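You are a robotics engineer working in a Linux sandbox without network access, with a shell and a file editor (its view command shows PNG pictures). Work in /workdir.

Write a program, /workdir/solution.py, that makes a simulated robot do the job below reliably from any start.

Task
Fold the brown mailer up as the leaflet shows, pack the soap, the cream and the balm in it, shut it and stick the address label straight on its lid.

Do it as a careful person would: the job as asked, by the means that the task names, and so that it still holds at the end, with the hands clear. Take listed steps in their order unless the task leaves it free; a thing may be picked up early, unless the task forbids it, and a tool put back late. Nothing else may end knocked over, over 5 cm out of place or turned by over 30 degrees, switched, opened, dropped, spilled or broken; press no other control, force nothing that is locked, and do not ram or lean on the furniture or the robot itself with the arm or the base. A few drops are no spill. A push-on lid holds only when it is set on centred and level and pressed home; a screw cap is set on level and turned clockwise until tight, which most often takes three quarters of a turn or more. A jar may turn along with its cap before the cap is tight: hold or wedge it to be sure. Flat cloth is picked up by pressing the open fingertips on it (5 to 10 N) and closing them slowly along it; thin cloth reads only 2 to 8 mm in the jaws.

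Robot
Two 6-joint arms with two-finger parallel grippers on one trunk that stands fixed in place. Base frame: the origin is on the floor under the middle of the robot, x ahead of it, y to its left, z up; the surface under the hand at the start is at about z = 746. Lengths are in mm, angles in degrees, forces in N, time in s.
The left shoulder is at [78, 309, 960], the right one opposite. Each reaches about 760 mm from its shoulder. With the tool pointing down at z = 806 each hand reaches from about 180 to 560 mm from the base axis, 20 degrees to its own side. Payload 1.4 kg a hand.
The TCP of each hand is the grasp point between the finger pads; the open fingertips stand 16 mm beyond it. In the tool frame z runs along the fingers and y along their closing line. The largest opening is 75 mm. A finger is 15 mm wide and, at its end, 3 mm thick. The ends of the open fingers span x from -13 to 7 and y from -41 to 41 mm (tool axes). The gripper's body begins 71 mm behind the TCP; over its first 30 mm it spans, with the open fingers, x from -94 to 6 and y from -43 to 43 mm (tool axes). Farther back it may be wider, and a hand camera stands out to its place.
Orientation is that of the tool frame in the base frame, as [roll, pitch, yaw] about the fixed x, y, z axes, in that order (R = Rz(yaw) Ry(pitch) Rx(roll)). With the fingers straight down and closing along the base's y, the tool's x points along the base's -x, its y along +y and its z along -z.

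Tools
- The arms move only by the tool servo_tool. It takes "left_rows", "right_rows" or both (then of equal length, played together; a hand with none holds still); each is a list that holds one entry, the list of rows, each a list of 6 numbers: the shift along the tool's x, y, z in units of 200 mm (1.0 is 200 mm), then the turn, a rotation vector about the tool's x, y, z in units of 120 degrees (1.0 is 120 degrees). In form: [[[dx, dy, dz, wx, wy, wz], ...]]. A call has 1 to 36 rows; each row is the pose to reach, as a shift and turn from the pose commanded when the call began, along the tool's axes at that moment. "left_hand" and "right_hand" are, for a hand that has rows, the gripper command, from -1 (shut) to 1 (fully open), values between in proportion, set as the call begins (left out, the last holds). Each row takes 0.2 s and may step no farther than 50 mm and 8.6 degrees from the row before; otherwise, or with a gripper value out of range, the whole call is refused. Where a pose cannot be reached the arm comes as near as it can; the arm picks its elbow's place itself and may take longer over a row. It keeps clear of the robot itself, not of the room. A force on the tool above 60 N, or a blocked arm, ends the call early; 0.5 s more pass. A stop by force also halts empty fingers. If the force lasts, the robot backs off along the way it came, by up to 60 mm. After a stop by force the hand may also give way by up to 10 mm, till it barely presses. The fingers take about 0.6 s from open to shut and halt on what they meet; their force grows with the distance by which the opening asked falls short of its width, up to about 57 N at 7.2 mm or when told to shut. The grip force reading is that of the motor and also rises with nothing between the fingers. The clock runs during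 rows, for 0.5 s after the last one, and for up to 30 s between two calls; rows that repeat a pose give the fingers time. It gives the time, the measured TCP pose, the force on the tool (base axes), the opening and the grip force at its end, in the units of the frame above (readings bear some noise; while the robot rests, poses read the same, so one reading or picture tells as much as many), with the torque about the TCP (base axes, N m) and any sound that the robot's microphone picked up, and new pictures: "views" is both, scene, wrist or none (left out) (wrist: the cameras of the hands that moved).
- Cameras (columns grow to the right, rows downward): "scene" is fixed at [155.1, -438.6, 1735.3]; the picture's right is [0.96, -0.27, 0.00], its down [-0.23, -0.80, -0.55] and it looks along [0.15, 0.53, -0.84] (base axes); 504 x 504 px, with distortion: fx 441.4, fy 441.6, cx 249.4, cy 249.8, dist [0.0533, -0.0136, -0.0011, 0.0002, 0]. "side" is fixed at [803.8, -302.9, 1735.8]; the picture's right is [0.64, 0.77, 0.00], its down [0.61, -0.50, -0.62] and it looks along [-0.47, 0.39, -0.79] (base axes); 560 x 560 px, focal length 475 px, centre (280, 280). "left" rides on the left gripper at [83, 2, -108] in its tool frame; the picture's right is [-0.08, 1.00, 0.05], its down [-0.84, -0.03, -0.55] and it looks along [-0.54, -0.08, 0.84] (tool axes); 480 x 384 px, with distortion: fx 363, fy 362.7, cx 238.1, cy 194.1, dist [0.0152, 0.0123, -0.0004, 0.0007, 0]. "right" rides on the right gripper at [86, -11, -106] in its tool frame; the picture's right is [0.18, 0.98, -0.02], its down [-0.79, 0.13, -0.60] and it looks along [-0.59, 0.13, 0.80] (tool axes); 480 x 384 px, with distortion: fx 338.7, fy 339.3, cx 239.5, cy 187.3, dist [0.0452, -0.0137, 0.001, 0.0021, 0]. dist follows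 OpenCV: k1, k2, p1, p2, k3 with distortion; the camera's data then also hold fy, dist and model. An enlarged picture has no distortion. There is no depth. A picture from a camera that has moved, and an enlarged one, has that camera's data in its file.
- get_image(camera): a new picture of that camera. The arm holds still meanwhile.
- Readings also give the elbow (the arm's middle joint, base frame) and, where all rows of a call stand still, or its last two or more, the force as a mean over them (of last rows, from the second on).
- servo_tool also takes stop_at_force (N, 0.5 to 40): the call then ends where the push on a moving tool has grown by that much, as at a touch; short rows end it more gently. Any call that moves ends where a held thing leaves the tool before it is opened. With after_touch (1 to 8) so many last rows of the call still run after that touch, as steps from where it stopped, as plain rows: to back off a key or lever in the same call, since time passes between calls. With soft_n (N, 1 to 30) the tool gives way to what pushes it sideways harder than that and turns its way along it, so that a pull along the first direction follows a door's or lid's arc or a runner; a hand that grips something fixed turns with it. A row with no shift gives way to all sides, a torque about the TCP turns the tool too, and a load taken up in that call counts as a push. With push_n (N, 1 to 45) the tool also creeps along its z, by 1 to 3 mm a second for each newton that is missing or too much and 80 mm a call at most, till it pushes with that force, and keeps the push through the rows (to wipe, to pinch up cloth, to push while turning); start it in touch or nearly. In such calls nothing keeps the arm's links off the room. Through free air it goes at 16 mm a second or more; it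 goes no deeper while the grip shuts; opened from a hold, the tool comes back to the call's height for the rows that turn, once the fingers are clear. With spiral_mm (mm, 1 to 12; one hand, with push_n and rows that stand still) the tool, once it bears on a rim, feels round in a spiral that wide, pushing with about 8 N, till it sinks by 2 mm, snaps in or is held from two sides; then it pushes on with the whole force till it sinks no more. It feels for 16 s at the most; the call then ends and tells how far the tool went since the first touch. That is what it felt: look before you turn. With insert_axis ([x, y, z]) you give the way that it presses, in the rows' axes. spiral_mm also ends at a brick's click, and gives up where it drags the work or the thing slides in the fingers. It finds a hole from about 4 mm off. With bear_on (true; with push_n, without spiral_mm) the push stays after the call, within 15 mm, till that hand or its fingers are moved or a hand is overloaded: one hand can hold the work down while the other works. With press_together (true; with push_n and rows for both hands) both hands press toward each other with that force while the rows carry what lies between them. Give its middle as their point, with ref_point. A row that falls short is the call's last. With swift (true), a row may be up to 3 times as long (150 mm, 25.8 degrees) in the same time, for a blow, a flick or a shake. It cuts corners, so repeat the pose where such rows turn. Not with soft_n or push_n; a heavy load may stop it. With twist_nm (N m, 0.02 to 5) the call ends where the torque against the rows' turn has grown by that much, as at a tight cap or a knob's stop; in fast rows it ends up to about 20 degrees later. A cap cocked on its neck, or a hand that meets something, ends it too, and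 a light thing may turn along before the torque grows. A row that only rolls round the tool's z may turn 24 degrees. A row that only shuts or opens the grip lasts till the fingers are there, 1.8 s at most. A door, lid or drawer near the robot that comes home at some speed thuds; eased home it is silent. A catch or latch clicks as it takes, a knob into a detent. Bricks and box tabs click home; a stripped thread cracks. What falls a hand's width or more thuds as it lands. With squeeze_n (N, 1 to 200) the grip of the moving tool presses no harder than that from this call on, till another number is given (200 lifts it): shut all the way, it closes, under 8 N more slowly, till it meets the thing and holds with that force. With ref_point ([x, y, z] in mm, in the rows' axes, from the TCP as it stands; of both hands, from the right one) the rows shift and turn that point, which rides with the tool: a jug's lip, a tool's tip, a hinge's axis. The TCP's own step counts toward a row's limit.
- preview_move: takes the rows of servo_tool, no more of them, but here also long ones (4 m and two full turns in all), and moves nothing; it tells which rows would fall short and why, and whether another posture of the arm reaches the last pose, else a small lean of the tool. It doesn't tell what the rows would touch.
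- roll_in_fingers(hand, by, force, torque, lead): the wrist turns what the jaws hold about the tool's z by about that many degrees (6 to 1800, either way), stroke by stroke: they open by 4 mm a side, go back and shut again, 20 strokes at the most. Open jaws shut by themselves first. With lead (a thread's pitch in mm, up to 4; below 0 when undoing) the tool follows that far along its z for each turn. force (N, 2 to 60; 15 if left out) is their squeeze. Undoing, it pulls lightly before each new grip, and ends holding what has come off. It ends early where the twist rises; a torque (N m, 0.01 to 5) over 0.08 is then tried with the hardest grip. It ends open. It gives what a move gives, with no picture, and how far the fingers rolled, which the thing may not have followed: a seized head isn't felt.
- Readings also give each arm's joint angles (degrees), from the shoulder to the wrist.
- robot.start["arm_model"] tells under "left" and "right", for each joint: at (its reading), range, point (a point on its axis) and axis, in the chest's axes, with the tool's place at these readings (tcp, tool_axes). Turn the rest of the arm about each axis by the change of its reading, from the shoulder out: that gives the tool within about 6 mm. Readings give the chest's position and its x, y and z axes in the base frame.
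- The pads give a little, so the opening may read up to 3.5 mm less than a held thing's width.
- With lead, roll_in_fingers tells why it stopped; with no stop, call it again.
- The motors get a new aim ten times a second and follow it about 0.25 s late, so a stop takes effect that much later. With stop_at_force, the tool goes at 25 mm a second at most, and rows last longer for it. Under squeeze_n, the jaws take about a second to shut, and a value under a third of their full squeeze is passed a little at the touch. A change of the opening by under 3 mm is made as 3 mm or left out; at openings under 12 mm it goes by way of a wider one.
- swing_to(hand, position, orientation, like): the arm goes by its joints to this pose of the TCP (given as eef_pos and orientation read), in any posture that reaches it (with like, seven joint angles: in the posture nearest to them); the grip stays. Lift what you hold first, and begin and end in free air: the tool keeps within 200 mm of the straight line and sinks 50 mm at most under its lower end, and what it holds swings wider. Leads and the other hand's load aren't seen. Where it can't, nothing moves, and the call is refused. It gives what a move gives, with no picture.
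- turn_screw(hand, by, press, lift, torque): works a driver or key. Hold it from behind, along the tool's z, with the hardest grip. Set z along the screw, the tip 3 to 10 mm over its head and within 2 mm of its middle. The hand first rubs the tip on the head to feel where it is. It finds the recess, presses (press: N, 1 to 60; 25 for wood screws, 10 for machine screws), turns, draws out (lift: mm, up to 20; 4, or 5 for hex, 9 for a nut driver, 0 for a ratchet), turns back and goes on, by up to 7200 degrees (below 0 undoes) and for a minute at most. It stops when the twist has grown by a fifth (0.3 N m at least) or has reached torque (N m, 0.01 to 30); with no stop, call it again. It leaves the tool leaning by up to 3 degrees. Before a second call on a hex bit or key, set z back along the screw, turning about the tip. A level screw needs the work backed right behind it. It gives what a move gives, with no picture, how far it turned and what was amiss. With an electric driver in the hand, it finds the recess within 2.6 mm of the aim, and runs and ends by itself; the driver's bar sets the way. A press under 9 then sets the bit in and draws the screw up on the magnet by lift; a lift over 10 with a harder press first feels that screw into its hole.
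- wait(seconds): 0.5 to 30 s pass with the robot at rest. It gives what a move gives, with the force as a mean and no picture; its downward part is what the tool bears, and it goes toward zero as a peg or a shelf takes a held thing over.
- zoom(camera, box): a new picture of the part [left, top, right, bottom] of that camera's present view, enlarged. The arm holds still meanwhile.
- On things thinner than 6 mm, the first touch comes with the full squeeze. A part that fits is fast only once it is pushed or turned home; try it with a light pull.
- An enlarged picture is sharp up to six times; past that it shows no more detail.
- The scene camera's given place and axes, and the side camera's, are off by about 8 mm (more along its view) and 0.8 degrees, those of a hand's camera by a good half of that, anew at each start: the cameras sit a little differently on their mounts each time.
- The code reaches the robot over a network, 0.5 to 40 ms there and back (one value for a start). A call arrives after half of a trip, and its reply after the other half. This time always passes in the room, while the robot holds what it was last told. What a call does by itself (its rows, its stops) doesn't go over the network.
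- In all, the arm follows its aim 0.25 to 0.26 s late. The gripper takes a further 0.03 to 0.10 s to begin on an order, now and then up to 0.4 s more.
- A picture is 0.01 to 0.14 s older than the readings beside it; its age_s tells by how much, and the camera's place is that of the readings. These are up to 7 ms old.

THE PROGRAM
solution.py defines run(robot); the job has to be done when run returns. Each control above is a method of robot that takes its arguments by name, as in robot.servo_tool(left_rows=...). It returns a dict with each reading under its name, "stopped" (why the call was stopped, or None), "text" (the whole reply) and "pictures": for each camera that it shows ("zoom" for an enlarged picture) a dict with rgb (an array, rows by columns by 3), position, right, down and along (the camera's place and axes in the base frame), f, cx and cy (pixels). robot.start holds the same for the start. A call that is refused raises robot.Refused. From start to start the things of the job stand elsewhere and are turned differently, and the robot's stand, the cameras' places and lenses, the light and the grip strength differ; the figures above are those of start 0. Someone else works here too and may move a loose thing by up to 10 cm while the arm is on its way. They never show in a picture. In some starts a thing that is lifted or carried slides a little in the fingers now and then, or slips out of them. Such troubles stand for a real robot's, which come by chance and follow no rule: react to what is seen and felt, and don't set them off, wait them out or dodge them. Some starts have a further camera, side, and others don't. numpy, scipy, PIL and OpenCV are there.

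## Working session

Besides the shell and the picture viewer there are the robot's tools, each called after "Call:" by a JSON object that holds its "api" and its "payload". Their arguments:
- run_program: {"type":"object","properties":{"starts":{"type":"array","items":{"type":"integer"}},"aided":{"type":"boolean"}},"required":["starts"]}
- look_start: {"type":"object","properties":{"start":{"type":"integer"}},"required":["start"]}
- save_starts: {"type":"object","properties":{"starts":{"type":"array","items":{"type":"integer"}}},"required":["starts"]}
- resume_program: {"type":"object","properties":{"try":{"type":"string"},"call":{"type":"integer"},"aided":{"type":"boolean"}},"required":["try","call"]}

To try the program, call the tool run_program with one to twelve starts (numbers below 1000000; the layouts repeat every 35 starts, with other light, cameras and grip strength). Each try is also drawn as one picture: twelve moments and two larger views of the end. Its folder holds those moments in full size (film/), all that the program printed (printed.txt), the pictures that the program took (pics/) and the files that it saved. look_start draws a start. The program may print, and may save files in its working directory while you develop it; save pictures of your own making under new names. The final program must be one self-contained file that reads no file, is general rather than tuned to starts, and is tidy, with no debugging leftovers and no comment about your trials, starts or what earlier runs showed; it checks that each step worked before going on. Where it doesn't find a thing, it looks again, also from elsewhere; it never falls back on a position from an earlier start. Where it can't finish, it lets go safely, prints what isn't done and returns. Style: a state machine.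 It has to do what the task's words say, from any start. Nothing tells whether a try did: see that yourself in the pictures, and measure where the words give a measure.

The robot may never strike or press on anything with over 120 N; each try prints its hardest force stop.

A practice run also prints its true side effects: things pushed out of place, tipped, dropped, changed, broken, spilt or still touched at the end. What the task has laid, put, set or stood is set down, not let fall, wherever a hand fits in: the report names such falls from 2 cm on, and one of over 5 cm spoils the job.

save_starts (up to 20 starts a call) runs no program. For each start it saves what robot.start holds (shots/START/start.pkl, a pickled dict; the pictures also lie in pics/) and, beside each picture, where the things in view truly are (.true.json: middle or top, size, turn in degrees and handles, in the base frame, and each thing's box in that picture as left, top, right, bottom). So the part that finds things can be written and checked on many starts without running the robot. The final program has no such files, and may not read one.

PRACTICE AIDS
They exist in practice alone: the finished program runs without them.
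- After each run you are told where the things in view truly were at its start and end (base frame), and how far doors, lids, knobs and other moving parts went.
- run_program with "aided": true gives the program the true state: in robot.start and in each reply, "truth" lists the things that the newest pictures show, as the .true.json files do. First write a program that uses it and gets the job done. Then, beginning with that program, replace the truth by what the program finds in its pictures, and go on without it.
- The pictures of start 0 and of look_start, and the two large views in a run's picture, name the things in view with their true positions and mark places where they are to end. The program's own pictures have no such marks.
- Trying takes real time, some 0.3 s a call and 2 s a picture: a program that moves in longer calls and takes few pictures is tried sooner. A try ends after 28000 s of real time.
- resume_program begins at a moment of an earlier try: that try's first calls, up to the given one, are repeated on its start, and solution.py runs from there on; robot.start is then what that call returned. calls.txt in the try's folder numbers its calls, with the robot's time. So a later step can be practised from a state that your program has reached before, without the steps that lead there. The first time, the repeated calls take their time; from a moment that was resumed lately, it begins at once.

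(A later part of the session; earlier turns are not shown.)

View /workdir/view/a.png

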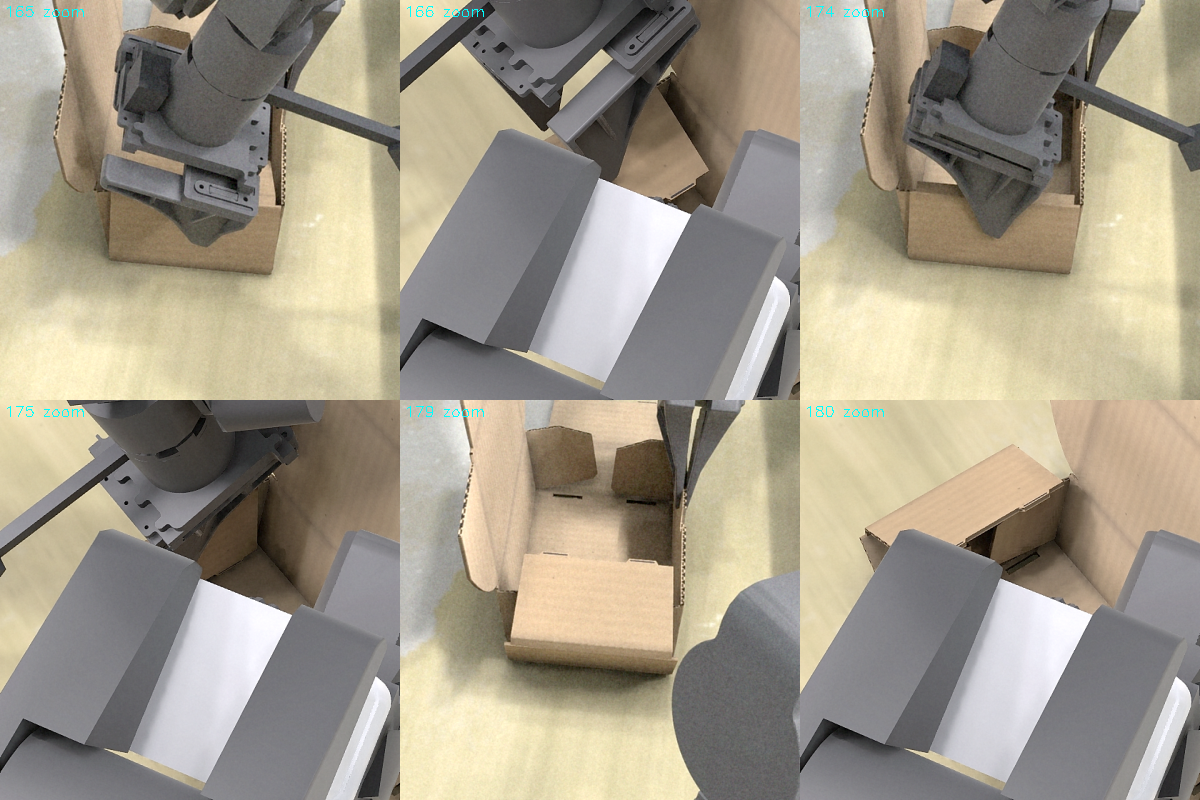

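```bash
cd /workdir
python3 - <<'E'
s=open('/workdir/src/i_sides.py').read()
s=s.replace('''    def follow(self, hand):''','''    def pinch_ears(self, hand):
        """Take both ears of a side and draw them down. That squares the front and back walls and holds the box."""
        s, opening, square = SIGN[hand], 60, 88.0
        upright = self.shape({"front": square, "back": square, hand + " front ear": 90, hand + " back ear": 90})
        drop = (square - min(self.angles["front"], self.angles["back"])) / 0.62

        def at(lean, height):
            return fork(self.rim("bottom", (0.7 * (lean - 22), s * EAR_AT), s * 90), s, 0, 0, -lean, 0, height)

        lean, = self.choose(hand, [(b / 100, (b,)) for b in range(24, 43, 3)],
                            [(lambda b: at(b, 8), upright, THICK), (lambda b: at(b, 75), self.angles, opening)],
                            skip=[n for n in PANELS if n.startswith(hand) and "ear" in n])
        self.go(hand, at(lean, 75), opening, [at(lean, 8 + drop)])
        self.rig.grip(hand, 0, squeeze_n=5)
        st(self, "ears", hand)  # TRACE
        self.shove(hand, [at(lean, 8 + k * drop) for k in (0.7, 0.3, 0)], [-5 * EZ] * 3, 20)
        self.rig.play({hand: [at(lean, 8)] * 3}, {hand: 0}, {hand: [-5 * EZ]}, squeeze_n=200)
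        st(self, "drawn", hand)  # TRACE
        if not 1 < self.arms[hand].opening < 5:
            raise Failure("the ears are not in the fingers")
        self.angles, self.grasp = upright, inv(self.place) @ at(lean, 8)
        self.follow(hand)

    def follow(self, hand):''')
open('/workdir/src/i_sides.py','w').write(s)
E
cat > exp/e14.py <<'E'
def main(robot):
    job=revive(SideFolder,robot); rig=job.rig; true_obstacles(job)
    job.lean_front('right',88); rig.grip('right',40); rig.line('right',[shifted(job.arms['right'].goal,50*EZ)])
    job.angles['front']=80; true_look(job)
    DEV['step']=lambda a: vec(0,-a.opening/2,16)
    job.pinch_ears('right'); note(gap(job.place,true_place(job)) if DEV['truth'] else 0); checkpoint(job,'pinched')
    job.roll_flap('left'); note(rig.heard); job.park('left'); snap(job,130,at=(0,60,40)); checkpoint(job,'rolled')
E
sed -i 's/; snap(self, 130, at=(0, s \* 60, 40))  # TRACE/  # TRACE/' src/i_sides.py
tools/bm e14 043_start31/ck_158.pkl 31 13 | cut -c1-200
```

```text
[162 3s] choose right (30,) [1.6 1.7]
[162 3s] p(job.place,true_place(job)) if DEV['truth'] else 0); checkpoint(job,'pinched') | lean, = self.choose(hand, [(b / 100, (b,)) for b in range(24, 43, 3)], | [(lambda b: at(b, 8), upright, THICK
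[162 3s] wall 0 cpu 1
```

View /workdir/view/d.png

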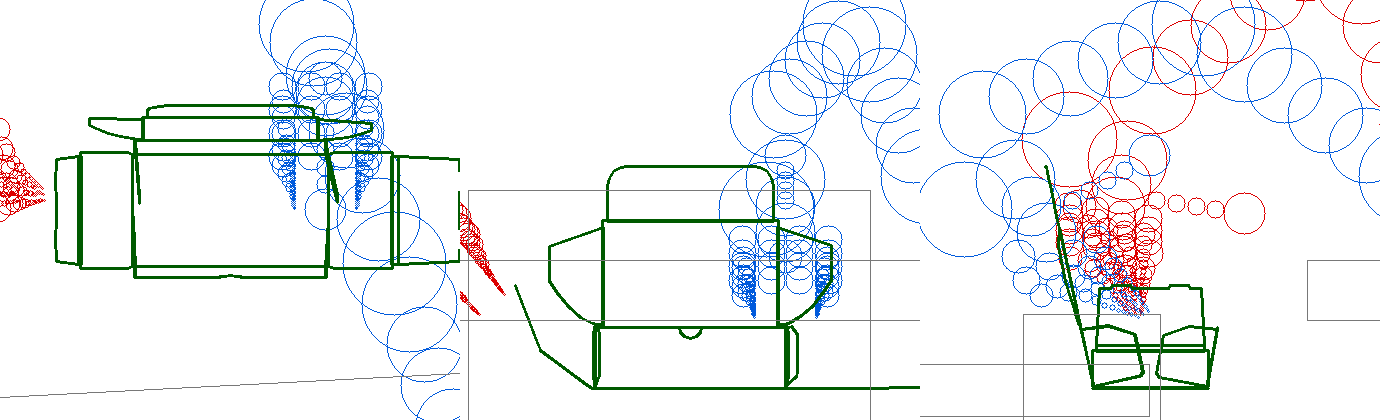

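```bash
cd /workdir && sed -i 's/, -lean/, -s * lean/' src/i_sides.py && tools/bm e14 043_start31/ck_158.pkl 31 13 | cut -c1-200
```

```text
[162 3s] choose right (27,) [0.8 0. ]
[168 13s] 0
[168 13s] == CHECKPOINT pinched TRUE 
[168 13s] choose left (20,) [0.5 0.9 1.1]
[184 29s] 
[187 32s] == CHECKPOINT rolled TRUE 
[187 32s] wall 0 cpu 1
```

```bash
cd /workdir && cat >> src/z_dev.py <<'E'
def why(job, hand, pose, angles, opening=0.0, skip=()):
    arm = job.arms[hand]; q = arm.posture(pose)[0]; c, r, m = body_spheres(arm, pose, opening)
    t = job.arms[other(hand)]; tc, tr_, _ = body_spheres(t, t.goal, t.opening); big = r > 3
    card = {n: (card_distance(c[big], job.place, angles, [k for k in PANELS if k != n]) - r[big]).min() for n in PANELS if n not in skip}
    n = min(card, key=card.get)
    box = [int((box_distance(c, *b) - r).min()) for b in job.boxes()]
    return 'q%s margin %.0f plate %.0f table %.0f mate %.0f %s %.0f boxes %s' % (q.round().astype(int), m, plate_gap(arm, q, opening), (c[big, 2] - r[big]).min(), sphere_gap(c, r, tc, tr_), n, card[n], box)
E
python3 - <<'E'
s=open('/workdir/src/f_moves.py').read()
s=s.replace('''        if worst[best] >= 1.3:
            k = stages[strains[:, best].argmax()]; "MOCK" in globals() and draw(self, {hand: k[0](*options[best][1])}, k[1], {hand: k[2]})  # TRACE
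''','''        if worst[best] >= 0.8: k = stages[strains[:, best].argmax()]; "MOCK" in globals() and draw(self, {hand: k[0](*options[best][1])}, k[1], {hand: k[2]}); note(why(self, hand, k[0](*options[best][1]), k[1], k[2], skip))  # TRACE
        if worst[best] >= 1.3:
''')
open('/workdir/src/f_moves.py','w').write(s)
E
tools/bm e14 043_start31/ck_158.pkl 31 13 | cut -c1-200
```

```text
[162 3s] choose right (27,) [0.8 0. ]
[162 3s] q[ 30  19 140  -4 102  31] margin 35 plate 5 table 24 mate 228 lid 3 boxes [15, 418, 148, 290]
[168 13s] 0
[168 13s] == CHECKPOINT pinched TRUE 
[168 13s] choose left (20,) [0.5 0.9 1.1]
[168 13s] q[ 47  33 108  26 104  41] margin 62 plate 4 table 42 mate 10 tuck -4 boxes [13, 249, 307, 295]
[184 29s] 
[187 32s] == CHECKPOINT rolled TRUE 
[187 32s] wall 0 cpu 1
```

```bash
cd /workdir && python3 - <<'E'
s=open('/workdir/src/i_sides.py').read()
s=s.replace('''    def lean_front(''','''    def carry(self, hand, place):
        """Slide the held box to another place."""
        self.shove(hand, [place @ self.grasp] * 2, [np.zeros(3), -8 * EZ], 50)
        self.follow(hand)

    def lean_front(''')
open('/workdir/src/i_sides.py','w').write(s)
E
sed -i "s/job.pinch_ears('right');/job.pinch_ears('right'); job.carry('right',placed(400,-20,0));/" exp/e14.py;  tools/bm e14 043_start31/ck_158.pkl 31 13 | cut -c1-200
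```

```text
[162 3s] choose right (27,) [0.8 0. ]
[162 3s] q[ 30  19 140  -4 102  31] margin 35 plate 5 table 24 mate 228 lid 3 boxes [15, 418, 148, 290]
[169 15s] 0
[169 15s] == CHECKPOINT pinched TRUE 
[169 15s] choose left (40,) [0.  0.  0.2]
[169 15s] search left 3 [12.   7.2]
[185 37s] 
[188 41s] == CHECKPOINT rolled TRUE 
[188 41s] wall 1 cpu 2
```

Call:
{"api": "resume_program", "payload": {"try": "043_start31", "call": 158, "aided": true}}

```text
start 31: the program ran to its end; ended at 405 s after 21 calls; force stops 0; side effects: order right front ear is still touched; order left side is still touched; order left inner is still touched; picture: runs/044_start31/film.png
truly, at the start (base frame, mm): brown mailer middle [376.0, -38.0, 746.0], turned -91.0 degrees; soap middle [579.0, 367.0, 759.0], turned -118.0 degrees; brown mailer inside top [380.0, -38.0, 747.0], turned -91.0 degrees; cream middle [484.0, 358.0, 760.0], turned 49.0 degrees; balm middle [420.0, 368.0, 759.0], turned -140.0 degrees; address label middle [374.0, -398.0, 819.0], turned -81.0 degrees; label feeder middle [399.0, -394.0, 782.0], turned -81.0 degrees; teal t-shirt middle [297.0, -599.0, 781.0], its own corners (two of the hem, then the upper outer ends) [[291.0, -678.0, 746.0], [285.0, -605.0, 746.0], [393.0, -556.0, 745.0], [210.0, -647.0, 745.0]], the middle of its top edge [315.0, -516.0, 749.0], 19% lying open; brown mailer right inner wall middle [374.0, -237.0, 746.0], turned to 0.0 degrees (shut 90.0, open 0.0); brown mailer right wall top middle [374.0, -203.0, 746.0], turned to 0.0 degrees (shut 90.0, open 0.0); washcloth middle [508.0, -575.0, 766.0], its own corners [[493.0, -622.0, 747.0], [571.0, -539.0, 747.0], [474.0, -552.0, 784.0], [410.0, -638.0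, 747.0]], 28% lying open; brown mailer right front ear middle [288.0, -157.0, 746.0], turned to -0.0 degrees (shut 90.0, open 0.0); brown mailer right outer wall middle [375.0, -168.0, 746.0], turned to -0.0 degrees (shut 90.0, open 0.0); order board middle [484.0, 379.0, 747.0], turned -88.0 degrees; brown mailer right back ear middle [462.0, -159.0, 746.0], turned to 0.0 degrees (shut 90.0, open 0.0); left drawer of the table middle [431.0, 290.0, 649.0], slid to 0.0 (shut 0.0, open 310.0)
truly, at the end (base frame, mm): brown mailer middle [400.0, -29.0, 746.0], turned -90.0 degrees; soap middle [579.0, 367.0, 759.0], turned -118.0 degrees; cream middle [484.0, 358.0, 760.0], turned 49.0 degrees; balm middle [420.0, 368.0, 759.0], turned -140.0 degrees; address label middle [374.0, -398.0, 819.0], turned -81.0 degrees; brown mailer left wall top middle [400.0, 67.0, 811.0], turned to 45.2 degrees (shut 90.0, open 0.0); brown mailer left inner wall middle [400.0, 51.0, 786.0], turned to 108.6 degrees (shut 90.0, open 0.0); brown mailer left outer wall middle [400.0, 69.0, 778.0], turned to 89.8 degrees (shut 90.0, open 0.0); brown mailer right front ear middle [370.0, -125.0, 776.0], turned to 88.4 degrees (shut 90.0, open 0.0); brown mailer right outer wall middle [401.0, -159.0, 746.0], turned to 0.1 degrees (shut 90.0, open 0.0); brown mailer right back ear middle [441.0, -132.0, 780.0], turned to 70.7 degrees (shut 90.0, open 0.0); brown mailer left back ear middle [439.0, 66.0, 781.0], turned to 90.5 degrees (shut 90.0, open 0.0); brown mailer right wall top middle [401.0, -194.0, 746.0], turned to 0.5 degrees (shut 90.0, open 0.0); brown mailer right inner wall middle [401.0, -228.0, 747.0], turned to 0.3 degrees (shut 90.0, open 0.0); brown mailer left lid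 wing middle [485.0, 81.0, 861.0], turned to -5.3 degrees (shut 90.0, open 0.0); brown mailer front wall middle [344.0, -30.0, 777.0], turned to 90.6 degrees (shut 90.0, open 0.0)
truly, parts that move: brown mailer right inner wall turns from 90 (shut) to 0 (open) degrees: 0 at the start, 0 to 0.4 on the way, 0.3 at the end; brown mailer right wall top turns from 90 (shut) to 0 (open) degrees: 0 at the start, 0 to 0.5 on the way, 0.5 at the end; brown mailer right front ear turns from 90 (shut) to 0 (open) degrees: -0 at the start, -0 to 88.6 on the way, 88.4 at the end; brown mailer right outer wall turns from 90 (shut) to 0 (open) degrees: -0 at the start, -0 to 1.7 on the way, 0.1 at the end; brown mailer right back ear turns from 90 (shut) to 0 (open) degrees: 0 at the start, 0 to 77.1 on the way, 70.7 at the end; left drawer of the table slides from 0 (shut) to 310 (open) mm: 0 at the start, 0 to 0 on the way, 0 at the end; brown mailer front wall turns from 90 (shut) to 0 (open) degrees: 89.6 at the start, 67 to 92.4 on the way, 90.6 at the end; brown mailer left lid wing turns from 90 (shut) to 0 (open) degrees: -5.3 at the start, -5.3 to -5.3 on the way, -5.3 at the end
```

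```bash
cd /workdir && tools/n | cut -c1-250; python3 tools/show.py -c 3 -s 400
```

```text
[162 375s] look [1.2 0.4 0.8] Lback ear=95 Lfront ear=88 Linner=6 Llid wing=-5 Louter=37 Ltop=26 Rback ear=76 Rfront ear=86 box[369, -41, 746] yaw0 tilt0 front=83
[162 375s] choose right (36,) [0.3 0. ]
[164 384s] ears r at [ 7. -95.8 24.2] err [-2.8 -0.8 -0.1] F [0.4 0.2 0.4] w 2.30 Rfront ear=88 box[370, -40, 746] yaw0 tilt0
[165 385s] step r at [ 1.1 -100. 14.6] err [-8.7 -3.6 -4.8] F [0. 0.6 3.7] w 2.70 Rback ear=75 Rfront ear=86 back=78 box[363, -41, 746] yaw-2 tilt0 front=92
[166 386s] step r at [ 1.9 -100. 11. ] err [-7.9 -3.7 -1.9] F [-1.9 0.3 7.5] w 2.70 
[167 387s] step r at [ 3.4 -99.3 5.4] err [-6.4 -3.2 -2.6] F [-0.2 -0.7 4.5] w 2.30 Rback ear=72
[168 388s] drawn r at [ 3.4 -98.3 5.3] err [-6.4 -3.3 -2.7] F [-1. -0.7 5.9] w 1.60 
[169 390s] [-0.4 3.2 0. 0. 0. 0.5]
[169 390s] == CHECKPOINT pinched Louter=41 box[397, -26, 746] yaw0 tilt0
[169 390s] choose left (40,) [0. 0. 0.4]
[169 390s] search left 3 [12. 7.2]
[171 395s] step l at [ -2. 120.7 103.6] err [ 0. -4.6 2.6] F [ 0. -0.7 -0.2] w 62.00 Louter=68 Ltop=31
[172 397s] step l at [-3.4 73.1 94.5] err [-1.4 1. -1.9] F [ 1.1 -0.7 1.4] w 62.00 Lfront ear=90 Linner=10 Louter=90 Ltop=43
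[173 398s] step l at [-1.9 59. 74. ] err [ 0.1 4.7 -3.3] F [1.1 1.6 1.9] w 62.00 Lback ear=98 Linner=21 Ltop=66
[174 399s] step l at [ 3.8 51. 67. ] err [ 5.8 -3. 9.3] F [-1.2 1.2 4.4] w 62.00 Linner=28
[174 399s] over l at [ 4. 80.7 58.3] err [ 6. -3.2 8.6] F [-1.2 1.2 4.4] w 62.00 
[175 400s] pinch l at [11.7 77. 55.8] err [13.7 1.8 13.4] F [-0.5 3.3 3.6] w 50.30 Linner=38 box[398, -27, 746] yaw0 tilt0
[176 401s] pinch l at [12.3 81.3 48.7] err [14.3 1.4 13.6] F [-1.3 3. 6. ] w 37.10 Lback ear=96 Lfront ear=93 Linner=66 Ltop=60 Rfront ear=88 box[398, -29, 746] yaw0 tilt0
[177 402s] pinch l at [12.1 84.1 43.4] err [14.1 -0.7 14.6] F [-1.2 2.2 5.5] w 29.20 Lback ear=94 Linner=89 Ltop=53
[178 404s] !! {'stopped': 'stopped in row 2 (left hand): the held thing left the tool; the commanded pose is now the measured one'}
[179 405s] Traceback (most recent call last): | main(robot) | job.roll_flap('left'); note(rig.heard); job.park('left'); snap(job,130,at=(0,60,40)); checkpoint(job,'rolled') | self.rig.play({hand: [astride(lean, max(opening, 9), he
[179 405s] wall 65 cpu 1
/workdir/runs/044_start31 0
```

View /workdir/view/a.png

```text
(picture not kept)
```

```bash
cd /workdir && python3 - <<'E'
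import pickle
L=pickle.load(open('/workdir/runs/044_start31/log.pkl','rb'))
for e in L[-2:]:
    r=e['reply']; print(e['tool'],{k:v for k,v in r.items() if k not in('truth','pictures','text') and not k.startswith(('right','chest'))})
E
```

```text
servo_tool {'stopped': 'stopped in row 2 (left hand): the held thing left the tool; the commanded pose is now the measured one', 'clock': 403.8, 'left_eef_pos': [403.5, 59.0, 799.5], 'left_orientation': [176.7, 43.4, 177.3], 'left_contact_force': [-1.0, -0.4, 1.5], 'left_torque': [-0.07, 0.03, -0.05], 'left_grip_width': 21.4, 'left_grip_force': 5.0, 'left_joint angles': [43.4, 27.8, 0.0, 122.0, -3.4, 119.4, 33.0], 'left_elbow': [164.1, 202.1, 1194.1], "left joints allow a turn about the tool's z of": [160.0, -80.0], 'stopped in row 2 (left hand)': 'the held thing left the tool; the commanded pose is now the measured one'}
swing_to {'stopped': None, 'clock': 404.6, 'left_eef_pos': [403.9, 59.8, 799.5], 'left_orientation': [176.7, 43.4, 177.5], 'left_contact_force': [0.0, -0.6, -0.1], 'left_torque': [-0.15, -0.06, -0.03], 'left_grip_width': 21.4, 'left_grip_force': 5.7, 'left_joint angles': [43.3, 27.8, 0.0, 122.0, -3.4, 119.4, 33.0], 'left_elbow': [164.1, 202.1, 1194.1]}
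```

```bash
cd /workdir && head -12 src/a_kin.py && python3 - <<'E'
s=open('/workdir/src/c_rig.py').read()
old=s[s.index("        for first in range(0, count, 36):"):s.index("    def settle(")]
new='''        first = 0
        for _ in range(count // 36 + 6):
            part = slice(first, min(first + 36, count))
            args = {h + "_rows": [self.arms[h].rows(p[part], pushes[h][part])] for h, p in paths.items()}
            for h, width in (grips or {}).items():
                args[h + "_hand"] = float(np.clip(width / 37.5 - 1, -1, 1))
            reply = self.call("servo_tool", **args, **options)
            stopped = reply["stopped"] or ""
            if "left the tool" in stopped and len(paths) == 1:
                # Card that springs away from the fingers counts as lost; whoever carries checks the grip.
                row = re.search(r"row (\\d+)", stopped)
                first = min(first + int(row[1]), part.stop) - 1 if row else part.stop - 1
                self.arms[next(iter(paths))].restart()
                continue
            if stopped or any("out of reach" in key for key in reply):
                for h in paths:
                    self.settle(h, reply)
                break
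            for h in paths:
                if abs(self.arms[h].way[0]) == 1:
                    self.arms[h].slack = self.arms[h].way[0]
            first = part.stop
            if first == count:
                return
        raise Failure(f"a move of the {' and '.join(paths)} hand ended early")

'''
s=s.replace(old,new); open('/workdir/src/c_rig.py','w').write(s)
s=open('/workdir/src/a_kin.py').read(); s=s.replace("import math\n","import math\nimport re\n",1); open('/workdir/src/a_kin.py','w').write(s)
s=open('/workdir/src/i_sides.py').read()
s=s.replace('''drop = (square - min(self.angles["front"], self.angles["back"])) / 0.62''','''drop = np.clip((square - self.angles["back"]) / 0.85, 0, 13)''')
s=s.replace("(0.7 * (lean - 22), s * EAR_AT)","(3 + 0.8 * (lean - 22), s * EAR_AT)")
s=s.replace("at(b, 8)","at(b, 5)").replace("at(lean, 8","at(lean, 5")
old=s[s.index("        for opening, height, tilt in ((50"):s.index("        self.rig.grip(hand, 30)")]
new='''        for opening, height, tilt, push in ((52, 36, 6, 4), (36, 27, 2, 5), (22, 25, 0, 5), (0, 25, 0, 3), (13, 25, 0, 3)):
            self.shove(hand, [astride(lean, max(opening, 9), height, tilt)] * 2, [-push * EZ] * 2, 50, opening)
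            st(self, "pinch", hand)  # TRACE
'''
s=s.replace(old,new)
s=s.replace('''        lean, = self.choose(hand, [(b / 200, (b,)) for b in range(0, 41, 5)],
                            [(lambda b: over''','''        lean, = self.choose(hand, [(b / 50, (b,)) for b in range(20, 41, 4)],
                            [(lambda b: over''')
s=s.replace("*polar(2, k[0] + k[1] + 90)","*polar(1 + k[1] / 40, k[0] + k[1] + 90)")
open('/workdir/src/i_sides.py','w').write(s)
E
sed -i "/DEV\['step'\]/d" exp/e14.py; tools/bm e14 043_start31/ck_158.pkl 31 13 | cut -c1-200
```

```text
import math

import cv2
import numpy as np
from scipy import ndimage
from scipy.optimize import least_squares
from scipy.spatial.transform import Rotation

HANDS = ("left", "right")
JOINTS = [0, 1, 3, 4, 5, 6]
EX, EY, EZ = np.eye(3)
DOWN = np.diag([-1.0, 1.0, -1.0])
[162 3s] choose right (30,) [0.8 0.1]
[167 14s] 0
[167 14s] == CHECKPOINT pinched TRUE 
[167 14s] choose left (40,) [0.  0.  0.2]
[167 14s] search left 3 [12.   7.2]
[176 29s] 
[179 32s] == CHECKPOINT rolled TRUE 
[179 32s] wall 1 cpu 2
```

Call:
{"api": "resume_program", "payload": {"try": "043_start31", "call": 158, "aided": true}}

```text
start 31: the program ran to its end; ended at 406 s after 21 calls; force stops 0; side effects: order is still touched; order right front ear is still touched; order right back ear is still touched; order right side is still touched; picture: runs/045_start31/film.png
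truly, at the start (base frame, mm): brown mailer middle [376.0, -38.0, 746.0], turned -91.0 degrees; soap middle [579.0, 367.0, 759.0], turned -118.0 degrees; brown mailer inside top [380.0, -38.0, 747.0], turned -91.0 degrees; cream middle [484.0, 358.0, 760.0], turned 49.0 degrees; balm middle [420.0, 368.0, 759.0], turned -140.0 degrees; address label middle [374.0, -398.0, 819.0], turned -81.0 degrees; label feeder middle [399.0, -394.0, 782.0], turned -81.0 degrees; teal t-shirt middle [297.0, -599.0, 781.0], its own corners (two of the hem, then the upper outer ends) [[291.0, -678.0, 746.0], [285.0, -605.0, 746.0], [393.0, -556.0, 745.0], [210.0, -647.0, 745.0]], the middle of its top edge [315.0, -516.0, 749.0], 19% lying open; brown mailer right inner wall middle [374.0, -237.0, 746.0], turned to 0.0 degrees (shut 90.0, open 0.0); brown mailer right wall top middle [374.0, -203.0, 746.0], turned to 0.0 degrees (shut 90.0, open 0.0); washcloth middle [508.0, -575.0, 766.0], its own corners [[493.0, -622.0, 747.0], [571.0, -539.0, 747.0], [474.0, -552.0, 784.0], [410.0, -638.0, 747.0]], 28% lying open; brown mailer right front ear middle [288.0, -157.0, 746.0], turned to -0.0 degrees (shut 90.0, open 0.0); brown mailer right outer wall middle [375.0, -168.0, 746.0], turned to -0.0 degrees (shut 90.0, open 0.0); order board middle [484.0, 379.0, 747.0], turned -88.0 degrees; brown mailer right back ear middle [462.0, -159.0, 746.0], turned to 0.0 degrees (shut 90.0, open 0.0); left drawer of the table middle [431.0, 290.0, 649.0], slid to 0.0 (shut 0.0, open 310.0)
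truly, at the end (base frame, mm): brown mailer middle [413.0, -28.0, 746.0], turned -90.0 degrees; soap middle [579.0, 367.0, 759.0], turned -118.0 degrees; brown mailer inside top [417.0, -28.0, 747.0], turned -90.0 degrees; cream middle [484.0, 358.0, 760.0], turned 49.0 degrees; balm middle [420.0, 368.0, 759.0], turned -140.0 degrees; address label middle [374.0, -398.0, 819.0], turned -81.0 degrees; brown mailer right front ear middle [377.0, -123.0, 779.0], turned to 89.4 degrees (shut 90.0, open 0.0); brown mailer right back ear middle [444.0, -124.0, 776.0], turned to 89.3 degrees (shut 90.0, open 0.0); brown mailer right outer wall middle [413.0, -158.0, 746.0], turned to 0.2 degrees (shut 90.0, open 0.0); brown mailer right wall top middle [412.0, -193.0, 746.0], turned to 0.5 degrees (shut 90.0, open 0.0); brown mailer right inner wall middle [412.0, -227.0, 747.0], turned to 0.3 degrees (shut 90.0, open 0.0); brown mailer front wall middle [353.0, -28.0, 777.0], turned to 82.7 degrees (shut 90.0, open 0.0); brown mailer back wall middle [469.0, -28.0, 777.0], turned to 90.8 degrees (shut 90.0, open 0.0); brown mailer right lid wing middle [468.0, -139.0, 864.0], turned to 0.0 degrees (shut 90.0, open 0.0); brown mailer lid middle [468.0, -28.0, 864.0], turned to -0.1 degrees (shut 90.0, open 0.0); brown mailer left back ear middle [445.0, 67.0, 776.0], turned to 89.5 degrees (shut 90.0, open 0.0)
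truly, parts that move: brown mailer right inner wall turns from 90 (shut) to 0 (open) degrees: 0 at the start, 0 to 0.4 on the way, 0.3 at the end; brown mailer right wall top turns from 90 (shut) to 0 (open) degrees: 0 at the start, 0 to 0.5 on the way, 0.5 at the end; brown mailer right front ear turns from 90 (shut) to 0 (open) degrees: -0 at the start, -0 to 89.4 on the way, 89.4 at the end; brown mailer right outer wall turns from 90 (shut) to 0 (open) degrees: -0 at the start, -0 to 0.7 on the way, 0.2 at the end; brown mailer right back ear turns from 90 (shut) to 0 (open) degrees: 0 at the start, 0 to 89.3 on the way, 89.3 at the end; left drawer of the table slides from 0 (shut) to 310 (open) mm: 0 at the start, 0 to 0 on the way, 0 at the end; brown mailer left inner wall turns from 90 (shut) to 0 (open) degrees: 6 at the start, 5.6 to 111.6 on the way, 59.4 at the end; brown mailer front wall turns from 90 (shut) to 0 (open) degrees: 69.8 at the start, 69.8 to 87.7 on the way, 82.7 at the end
```

```bash
cd /workdir && tools/n | cut -c1-250; python3 tools/show.py -c 3 -s 400
```

```text
[162 375s] look [1.2 0.4 0.8] Lback ear=95 Lfront ear=88 Linner=6 Llid wing=-5 Louter=37 Ltop=26 Rback ear=76 Rfront ear=86 box[369, -41, 746] yaw0 tilt0 front=83
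[162 375s] choose right (39,) [0.4 0. ]
[164 384s] ears r at [ 13.7 -96.4 17.5] err [-2.9 -1.4 0.7] F [ 0.1 -0.1 0.5] w 2.70 Rback ear=89 Rfront ear=89 back=78 box[371, -41, 746] yaw0 tilt0
[166 386s] drawn r at [ 9. -96.8 4.9] err [-7.6 -1.8 -0.1] F [-2.7 -0.6 9.7] w 2.30 box[372, -41, 746] yaw0 tilt0
[167 388s] [12.2 1.3 0. 0. 0. 0.7]
[167 388s] == CHECKPOINT pinched Louter=41 box[413, -27, 746] yaw0 tilt0
[167 388s] choose left (28,) [0. 0.3 0.5]
[169 394s] over l at [-4.6 89.7 46.7] err [-2.6 5.7 -3. ] F [-3.4 0.9 2.5] w 62.00 Lfront ear=90 Linner=35 Louter=90 Ltop=78
[170 395s] pinch l at [-6.3 75.7 32.5] err [-4.3 1.7 -6.2] F [0.8 0.6 2.1] w 52.30 Linner=50
[171 397s] pinch l at [-8.6 85.2 18.1] err [-6.6 3.4 -9.5] F [-0.7 0.2 1.9] w 36.30 Linner=77
[172 398s] pinch l at [-10. 89.9 16. ] err [-8. 1.1 -9. ] F [-0.6 0.1 2.2] w 21.10 Lback ear=90 Linner=87 Ltop=81 box[413, -28, 746] yaw0 tilt0
[173 399s] pinch l at [-8.4 95.9 16.2] err [-6.4 0.6 -8.8] F [ 1.2 -1.7 -0.3] w 8.60 Linner=112 Ltop=68
[174 400s] pinch l at [-8.9 95.5 16.1] err [-6.9 2.2 -8.9] F [ 1.3 -0.8 0.7] w 13.30 Linner=108
[175 402s] open l at [-5.8 91.5 19.9] err [-3.8 -1.8 -5.1] F [ 0.5 -0.9 -1.2] w 30.40 Linner=95 Louter=89 Ltop=67
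[176 403s] off l at [-2.7 92.5 94.8] err [-0.7 -0.8 -0.2] F [ 0.9 -1. 0.2] w 30.40 Lfront ear=88 Linner=59 Louter=53 Ltop=44
[176 403s] 
[179 406s] == CHECKPOINT rolled back=91
[179 406s] wall 85 cpu 1
/workdir/runs/045_start31 2
```

View /workdir/view/a.png

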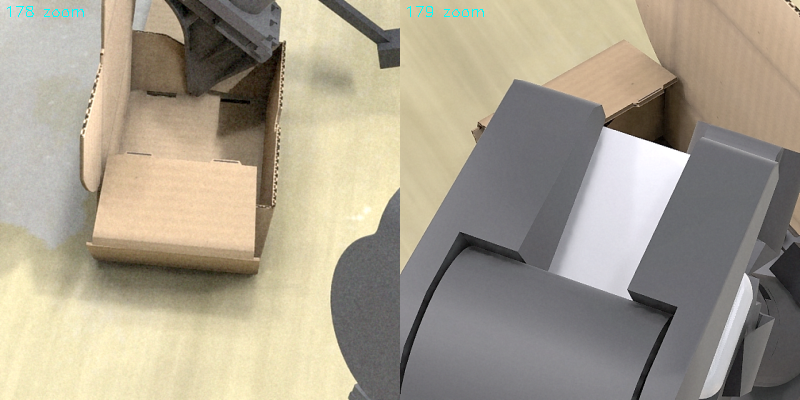

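```bash
cd /workdir
python3 - <<'E'
s=open('/workdir/src/i_sides.py').read()
old=s[s.index("        for opening, height, tilt, push in"):s.index("        self.rig.grip(hand, 30)")]
new='''        for opening, height, tilt in ((52, 38, 6), (36, 30, 2), (20, 28, 0)):
            self.shove(hand, [astride(lean, opening, height, tilt)] * 2, [-1.5 * EZ] * 2, 50, opening)
            st(self, "pinch", hand)  # TRACE
        self.rig.play({hand: [astride(lean, 9, 28, 0)] * 5}, {hand: 0}, squeeze_n=7)
        st(self, "light", hand); checkpoint(self, "light")  # TRACE
        touch = 66 - 79 * math.cos(math.radians(lean)) + 6.5 * math.sin(math.radians(lean))
        for force in (6, 12, 20, 30, 40):
            self.shove(hand, [astride(lean, 9, touch, 0)] * 3, [-force * EZ] * 3, 30)
            st(self, "press", hand); note(self.rig.heard)  # TRACE
        self.rig.press(hand, 0 * EZ)
'''
s=s.replace(old,new)
s=s.replace("for b in range(20, 41, 4)],","for b in (44, 48)],")
s=s.replace('''        s, wide = SIGN[hand], 62
        crease = self.rim("bottom", (-2,''','''        s, wide = SIGN[hand], 62
        crease = self.rim("bottom", (28,''')
s=s.replace("self.rig.grip(hand, 30)\n        st(self, \"open\"","self.rig.grip(hand, 30, squeeze_n=200)\n        st(self, \"open\"")
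open('/workdir/src/i_sides.py','w').write(s)
E
cat > exp/e14.py <<'E'
def main(robot):
    job=revive(SideFolder,robot); rig=job.rig; true_obstacles(job)
    true_look(job)
    job.roll_flap('left'); note(rig.heard); job.park('left'); snap(job,130,at=(0,60,40)); checkpoint(job,'rolled')
E
tools/bm e14 045_start31/ck_167.pkl 31 13 | cut -c1-200
```

```text
[168 0s] choose left (48,) [0.  0.1 0.3]
[174 12s] == CHECKPOINT light TRUE 
[175 13s] 
[176 14s] 
[177 15s] 
[178 16s] 
[179 17s] 
[182 21s] 
[185 24s] == CHECKPOINT rolled TRUE 
[185 24s] wall 0 cpu 1
```

Call:
{"api": "resume_program", "payload": {"try": "045_start31", "call": 167, "aided": true}}

```text
start 31: the program ran to its end; ended at 410 s after 13 calls; force stops 0; side effects: order right front ear is still touched; order right back ear is still touched; order left side is still touched; order left inner is still touched; order left roll is still touched; picture: runs/046_start31/film.png
truly, at the start (base frame, mm): brown mailer middle [376.0, -38.0, 746.0], turned -91.0 degrees; soap middle [579.0, 367.0, 759.0], turned -118.0 degrees; brown mailer inside top [380.0, -38.0, 747.0], turned -91.0 degrees; cream middle [484.0, 358.0, 760.0], turned 49.0 degrees; balm middle [420.0, 368.0, 759.0], turned -140.0 degrees; address label middle [374.0, -398.0, 819.0], turned -81.0 degrees; label feeder middle [399.0, -394.0, 782.0], turned -81.0 degrees; teal t-shirt middle [297.0, -599.0, 781.0], its own corners (two of the hem, then the upper outer ends) [[291.0, -678.0, 746.0], [285.0, -605.0, 746.0], [393.0, -556.0, 745.0], [210.0, -647.0, 745.0]], the middle of its top edge [315.0, -516.0, 749.0], 19% lying open; brown mailer right inner wall middle [374.0, -237.0, 746.0], turned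 to 0.0 degrees (shut 90.0, open 0.0); brown mailer right wall top middle [374.0, -203.0, 746.0], turned to 0.0 degrees (shut 90.0, open 0.0); washcloth middle [508.0, -575.0, 766.0], its own corners [[493.0, -622.0, 747.0], [571.0, -539.0, 747.0], [474.0, -552.0, 784.0], [410.0, -638.0, 747.0]], 28% lying open; brown mailer right front ear middle [288.0, -157.0, 746.0], turned to -0.0 degrees (shut 90.0, open 0.0); brown mailer right outer wall middle [375.0, -168.0, 746.0], turned to -0.0 degrees (shut 90.0, open 0.0); order board middle [484.0, 379.0, 747.0], turned -88.0 degrees; brown mailer right back ear middle [462.0, -159.0, 746.0], turned to 0.0 degrees (shut 90.0, open 0.0); left drawer of the table middle [431.0, 290.0, 649.0], slid to 0.0 (shut 0.0, open 310.0)
truly, at the end (base frame, mm): brown mailer middle [415.0, -27.0, 747.0], turned -90.0 degrees; soap middle [579.0, 367.0, 759.0], turned -118.0 degrees; brown mailer inside top [419.0, -27.0, 748.0], turned -90.0 degrees; cream middle [484.0, 358.0, 760.0], turned 49.0 degrees; balm middle [420.0, 368.0, 759.0], turned -140.0 degrees; address label middle [374.0, -398.0, 819.0], turned -81.0 degrees; brown mailer left back ear middle [446.0, 68.0, 777.0], turned to 89.6 degrees (shut 90.0, open 0.0); brown mailer left outer wall middle [415.0, 71.0, 778.0], turned to 90.0 degrees (shut 90.0, open 0.0); brown mailer left inner wall middle [415.0, 65.0, 781.0], turned to 110.3 degrees (shut 90.0, open 0.0); brown mailer right front ear middle [379.0, -122.0, 780.0], turned to 89.5 degrees (shut 90.0, open 0.0); brown mailer right back ear middle [446.0, -122.0, 777.0], turned to 89.4 degrees (shut 90.0, open 0.0); brown mailer left wall top middle [414.0, 68.0, 811.0], turned to 69.8 degrees (shut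 90.0, open 0.0); brown mailer right outer wall middle [415.0, -157.0, 747.0], turned to 0.0 degrees (shut 90.0, open 0.0); brown mailer left front ear middle [379.0, 68.0, 779.0], turned to 89.6 degrees (shut 90.0, open 0.0); brown mailer right wall top middle [416.0, -192.0, 747.0], turned to 0.5 degrees (shut 90.0, open 0.0); brown mailer left lid wing middle [471.0, 83.0, 866.0], turned to -5.3 degrees (shut 90.0, open 0.0)
truly, parts that move: brown mailer right inner wall turns from 90 (shut) to 0 (open) degrees: 0 at the start, 0 to 0.4 on the way, 0.4 at the end; brown mailer right wall top turns from 90 (shut) to 0 (open) degrees: 0 at the start, 0 to 0.5 on the way, 0.5 at the end; brown mailer right front ear turns from 90 (shut) to 0 (open) degrees: -0 at the start, -0 to 89.5 on the way, 89.5 at the end; brown mailer right outer wall turns from 90 (shut) to 0 (open) degrees: -0 at the start, -0 to 0.7 on the way, 0 at the end; brown mailer right back ear turns from 90 (shut) to 0 (open) degrees: 0 at the start, 0 to 89.4 on the way, 89.4 at the end; left drawer of the table slides from 0 (shut) to 310 (open) mm: 0 at the start, 0 to 0 on the way, 0 at the end; brown mailer left inner wall turns from 90 (shut) to 0 (open) degrees: 6 at the start, 5.6 to 110.3 on the way, 110.3 at the end; brown mailer front wall turns from 90 (shut) to 0 (open) degrees: 69.8 at the start, 69.8 to 87.7 on the way, 82.7 at the end
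```

```bash
cd /workdir && tools/n | cut -c1-250; python3 tools/show.py -c 3 -s 400
```

```text
[168 389s] look [12.2 1.3 0.7] Lfront ear=88 Linner=6 Louter=41 Ltop=26 Rback ear=89 Rfront ear=89 box[413, -27, 746] yaw0 tilt0 front=83
[168 389s] choose left (48,) [0. 0.1 0.3]
[170 396s] over l at [23.6 88.1 44.4] err [-4.4 4.2 -5.2] F [-3.1 2.6 4.4] w 62.00 Lback ear=94 Lfront ear=90 Linner=38 Llid wing=-5 Louter=90 Ltop=79
[171 397s] pinch l at [28.7 74.2 41.1] err [0.7 0.3 0.3] F [-1.5 2.1 2.3] w 52.30 Linner=43
[172 399s] pinch l at [31. 81.5 32.1] err [ 3. -0.4 1.4] F [-0.9 1.3 2.3] w 36.30 Linner=68 Ltop=76 box[413, -28, 746] yaw0 tilt0
[173 400s] pinch l at [30.2 89.1 29.8] err [ 2.2 -0.7 1.8] F [-1. -0.3 2. ] w 20.30 Linner=88
[174 402s] light l at [29.9 91.4 30.4] err [ 1.9 -3.9 2.4] F [ 1.6 -1.8 -2.3] w 13.30 Lback ear=90 Linner=102 Ltop=72
[174 402s] == CHECKPOINT light 
[175 403s] press l at [30.4 91.9 25.2] err [ 2.4 -3.4 7.2] F [-1.4 0.3 9. ] w 13.70 
[175 403s] 
[176 405s] press l at [28.1 92.2 17.3] err [ 0.1 -3.1 -0.6] F [ 0.6 0.3 14.1] w 9.80 Linner=110 Ltop=69
[176 405s] 
[177 406s] press l at [24.3 94.8 13.8] err [-3.7 -0.5 -4.1] F [-0.6 2.5 23.3] w 9.80 
[177 406s] 
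[178 407s] press l at [21.1 96.5 8.2] err [-6.9 1.2 -9.8] F [ 1.4 0.3 30.7] w 9.80 
[178 407s] 
[179 409s] !! {'stopped': 'stopped in row 3 (left hand): the arm was blocked; the commanded pose is now the measured one'}
[180 410s] robot) | job.roll_flap('left'); note(rig.heard); job.park('left'); snap(job,130,at=(0,60,40)); checkpoint(job,'rolled') | self.shove(hand, [astride(lean, 9, touch, 0)] * 3, [-force * EZ] * 3, 30) | self.rig.play({hand: 
[180 410s] wall 62 cpu 1
/workdir/runs/046_start31 0
```

View /workdir/view/a.png

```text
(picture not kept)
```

```bash
cd /workdir && python3 - <<'E'
import pickle,glob
for f in sorted(glob.glob('runs/0*/log.pkl')):
    try: L=pickle.load(open(f,'rb'))
    except Exception as e: continue
    for e in L:
        r=e['reply'] if 'reply' in e else e
        for t in r.get('truth') or []:
            if t.get('now',0)>132 and 'mailer' in t['name']: print(f[5:8],e.get('n'),r.get('clock'),t['name'][13:],t['now'],r.get('left_mean force',r.get('left_contact_force')))
E
```

```text
Traceback (most recent call last):
  File "<stdin>", line 7, in <module>
AttributeError: 'tuple' object has no attribute 'get'
```

```bash
cd /workdir && python3 - <<'E'
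import pickle,glob
for f in sorted(glob.glob('runs/0*/log.pkl')):
    try: L=pickle.load(open(f,'rb'))
    except Exception as e: continue
    for e in L:
        if not isinstance(e,dict): continue
        r=e['reply'] if 'reply' in e else e
        for t in r.get('truth') or []:
            if t.get('now',0)>132 and 'mailer' in t['name']: print(f[5:8],e.get('n'),r.get('clock'),t['name'][13:],t['now'],r.get('left_mean force',r.get('left_contact_force')))
E
```

```text
022 97 140.9 left outer wall 139.8 [-2.6, 4.6, 4.2]
022 98 141.9 left outer wall 139.8 [-1.56, 3.32, 3.63]
022 100 146.2 left outer wall 139.8 [-1.5, 4.3, 3.4]
022 101 154.7 left outer wall 139.7 [-1.1, 3.31, 3.34]
022 103 159.0 left outer wall 141.6 [-5.7, 9.6, 11.5]
022 104 160.0 left outer wall 141.6 [-2.98, 8.14, 11.29]
023 107 184.8 left outer wall 139.8 [-4.6, 5.6, 4.1]
023 108 195.4 left outer wall 139.8 [-1.6, 3.27, 3.75]
023 110 199.7 left outer wall 140.1 [-0.8, 3.9, 3.8]
023 111 220.2 left outer wall 140.1 [-1.29, 3.62, 4.03]
023 113 224.5 left outer wall 140.2 [-4.1, 4.8, 6.4]
023 114 255.0 left outer wall 140.2 [-0.86, 3.35, 4.38]
023 116 259.3 left outer wall 140.5 [-1.2, 4.3, 4.2]
023 117 260.3 left outer wall 140.5 [-1.27, 4.27, 4.85]
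023 119 264.6 left outer wall 139.7 [-3.1, 4.0, 3.0]
023 120 265.6 left outer wall 139.7 [-1.48, 3.74, 3.06]
037 95 161.7 back wall 138.1 [5.2, 1.4, 1.0]
037 96 171.2 back wall 138.4 [3.37, 0.83, 2.19]
038 102 202.1 front wall 138.6 [-4.8, 1.0, 7.6]
038 103 212.6 front wall 138.7 [-4.66, 1.86, 6.38]
039 109 228.5 left back ear 158.4 [-0.4, -0.3, -0.4]
039 110 239.0 left back ear 158.4 [-1.0, 0.82, 0.61]
039 113 251.5 left front ear 147.4 [1.0, 0.4, -1.0]
039 114 262.0 left front ear 147.4 [1.52, 0.29, -0.69]
039 126 304.1 right front ear 145.1 [-1.1, 0.9, 20.8]
039 127 314.6 right front ear 145.1 [-0.99, 1.97, 21.17]
```

```bash
cd /workdir
python3 - <<'E'
s=open('/workdir/src/f_moves.py').read()
s=s.replace('''    def __init__(self, point, normal, angles, skip=()):
        self.point, self.normal, self.angles, self.skip = point, normal, angles, skip
''','''    def __init__(self, point, normal, angles, skip=(), lean=180):
        self.point, self.normal, self.angles, self.skip, self.lean = point, normal, angles, skip, lean
''')
s=s.replace("good = np.flatnonzero(strain < 1.4)","good = np.flatnonzero((strain < 1.4) & (-turns[:, 2, 2] >= math.cos(math.radians(stop.lean))))")
open('/workdir/src/f_moves.py','w').write(s)
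s=open('/workdir/src/h_walls.py').read()
old=s[s.index("    def set_back(self):"):s.index("    def set_front(self):")]
new='''    def bear_down(self, hand, wall, force=30):
        """Press a wall that lies folded over, until its crease has set."""
        push = unit(self.panel(wall, {wall: OVERBEND})[:3, 2] - 2.2 * EZ)
        for f in (10, 20): self.rig.press(hand, f * push); st(self, wall + " pressed", hand)  # TRACE
        self.rig.press(hand, force * push, 6)
        st(self, wall + " pressed", hand)  # TRACE
        self.rig.call("wait", seconds=10)
        st(self, wall + " pressed", hand)  # TRACE
        self.rig.press(hand, 4 * push, 4)
        self.angles[wall] = 86

    def set_back(self):
        now = self.angles["back"]
        steps = np.linspace(now, OVERBEND - 4, 1 + math.ceil((OVERBEND - now) / 25))
        stops = [self.behind("lid", (144, 72), {"back": a}, 9 * (a == now)) for a in steps]
        stops += [self.behind("lid", (128, 55), {"back": OVERBEND}), self.behind("back", (113, 35), {"back": OVERBEND + 4})]
        stops[-1].lean = 15
        poses = self.plan("left", stops)
        self.go("left", poses[0], 0)
        self.shove("left", poses, [-s.normal * 4 * min(1, (s.angles["back"] - now) / 90) for s in stops], 35)
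        st(self, "back", "left")  # TRACE
        self.bear_down("left", "back")
        self.rig.line("left", poses[max(0, np.searchsorted(steps, 82) - 1):-1][::-1], 80)
        st(self, "back", "left")  # TRACE

'''
s=s.replace(old,new)
s=s.replace('''        self.rig.call("wait", seconds=10)
        st(self, "front", hand)  # TRACE
''','''        self.bear_down(hand, "front")
''').replace('''        self.angles["front"] = 83
''','').replace("range(45, 151, 15)","range(40, 146, 15)").replace("(steps[0], 90, 150)","(steps[0], 90, 145)")
open('/workdir/src/h_walls.py','w').write(s)
E
cat > exp/e15.py <<'E'
def main(robot):
    job=revive(SideFolder,robot); rig=job.rig; true_obstacles(job)
    job.angles.update(back=80,front=82)
    true_look(job)
    job.set_front(); true_look(job)
    job.set_back(); true_look(job); note(tr('back','front')); checkpoint(job,'walls')
E
tools/bm e15 038_start31/ck_107.pkl 31 13 | cut -c1-200
```

```text
[108 0s] choose left (-1, 20, 0) [0. 0. 0.]
[117 17s] plan left ['81/77/-162', '74/66/-162', '65/44/-162', '64/33/-162', '60/22/-162', '60/11/-162'] [0.5 0.3 0.3 0.2 0.2 0.2]
[117 17s] search left 4 [12.   3.4]
[127 42s] TRUE 
[127 42s] == CHECKPOINT walls TRUE 
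[127 42s] wall 3 cpu 5
```

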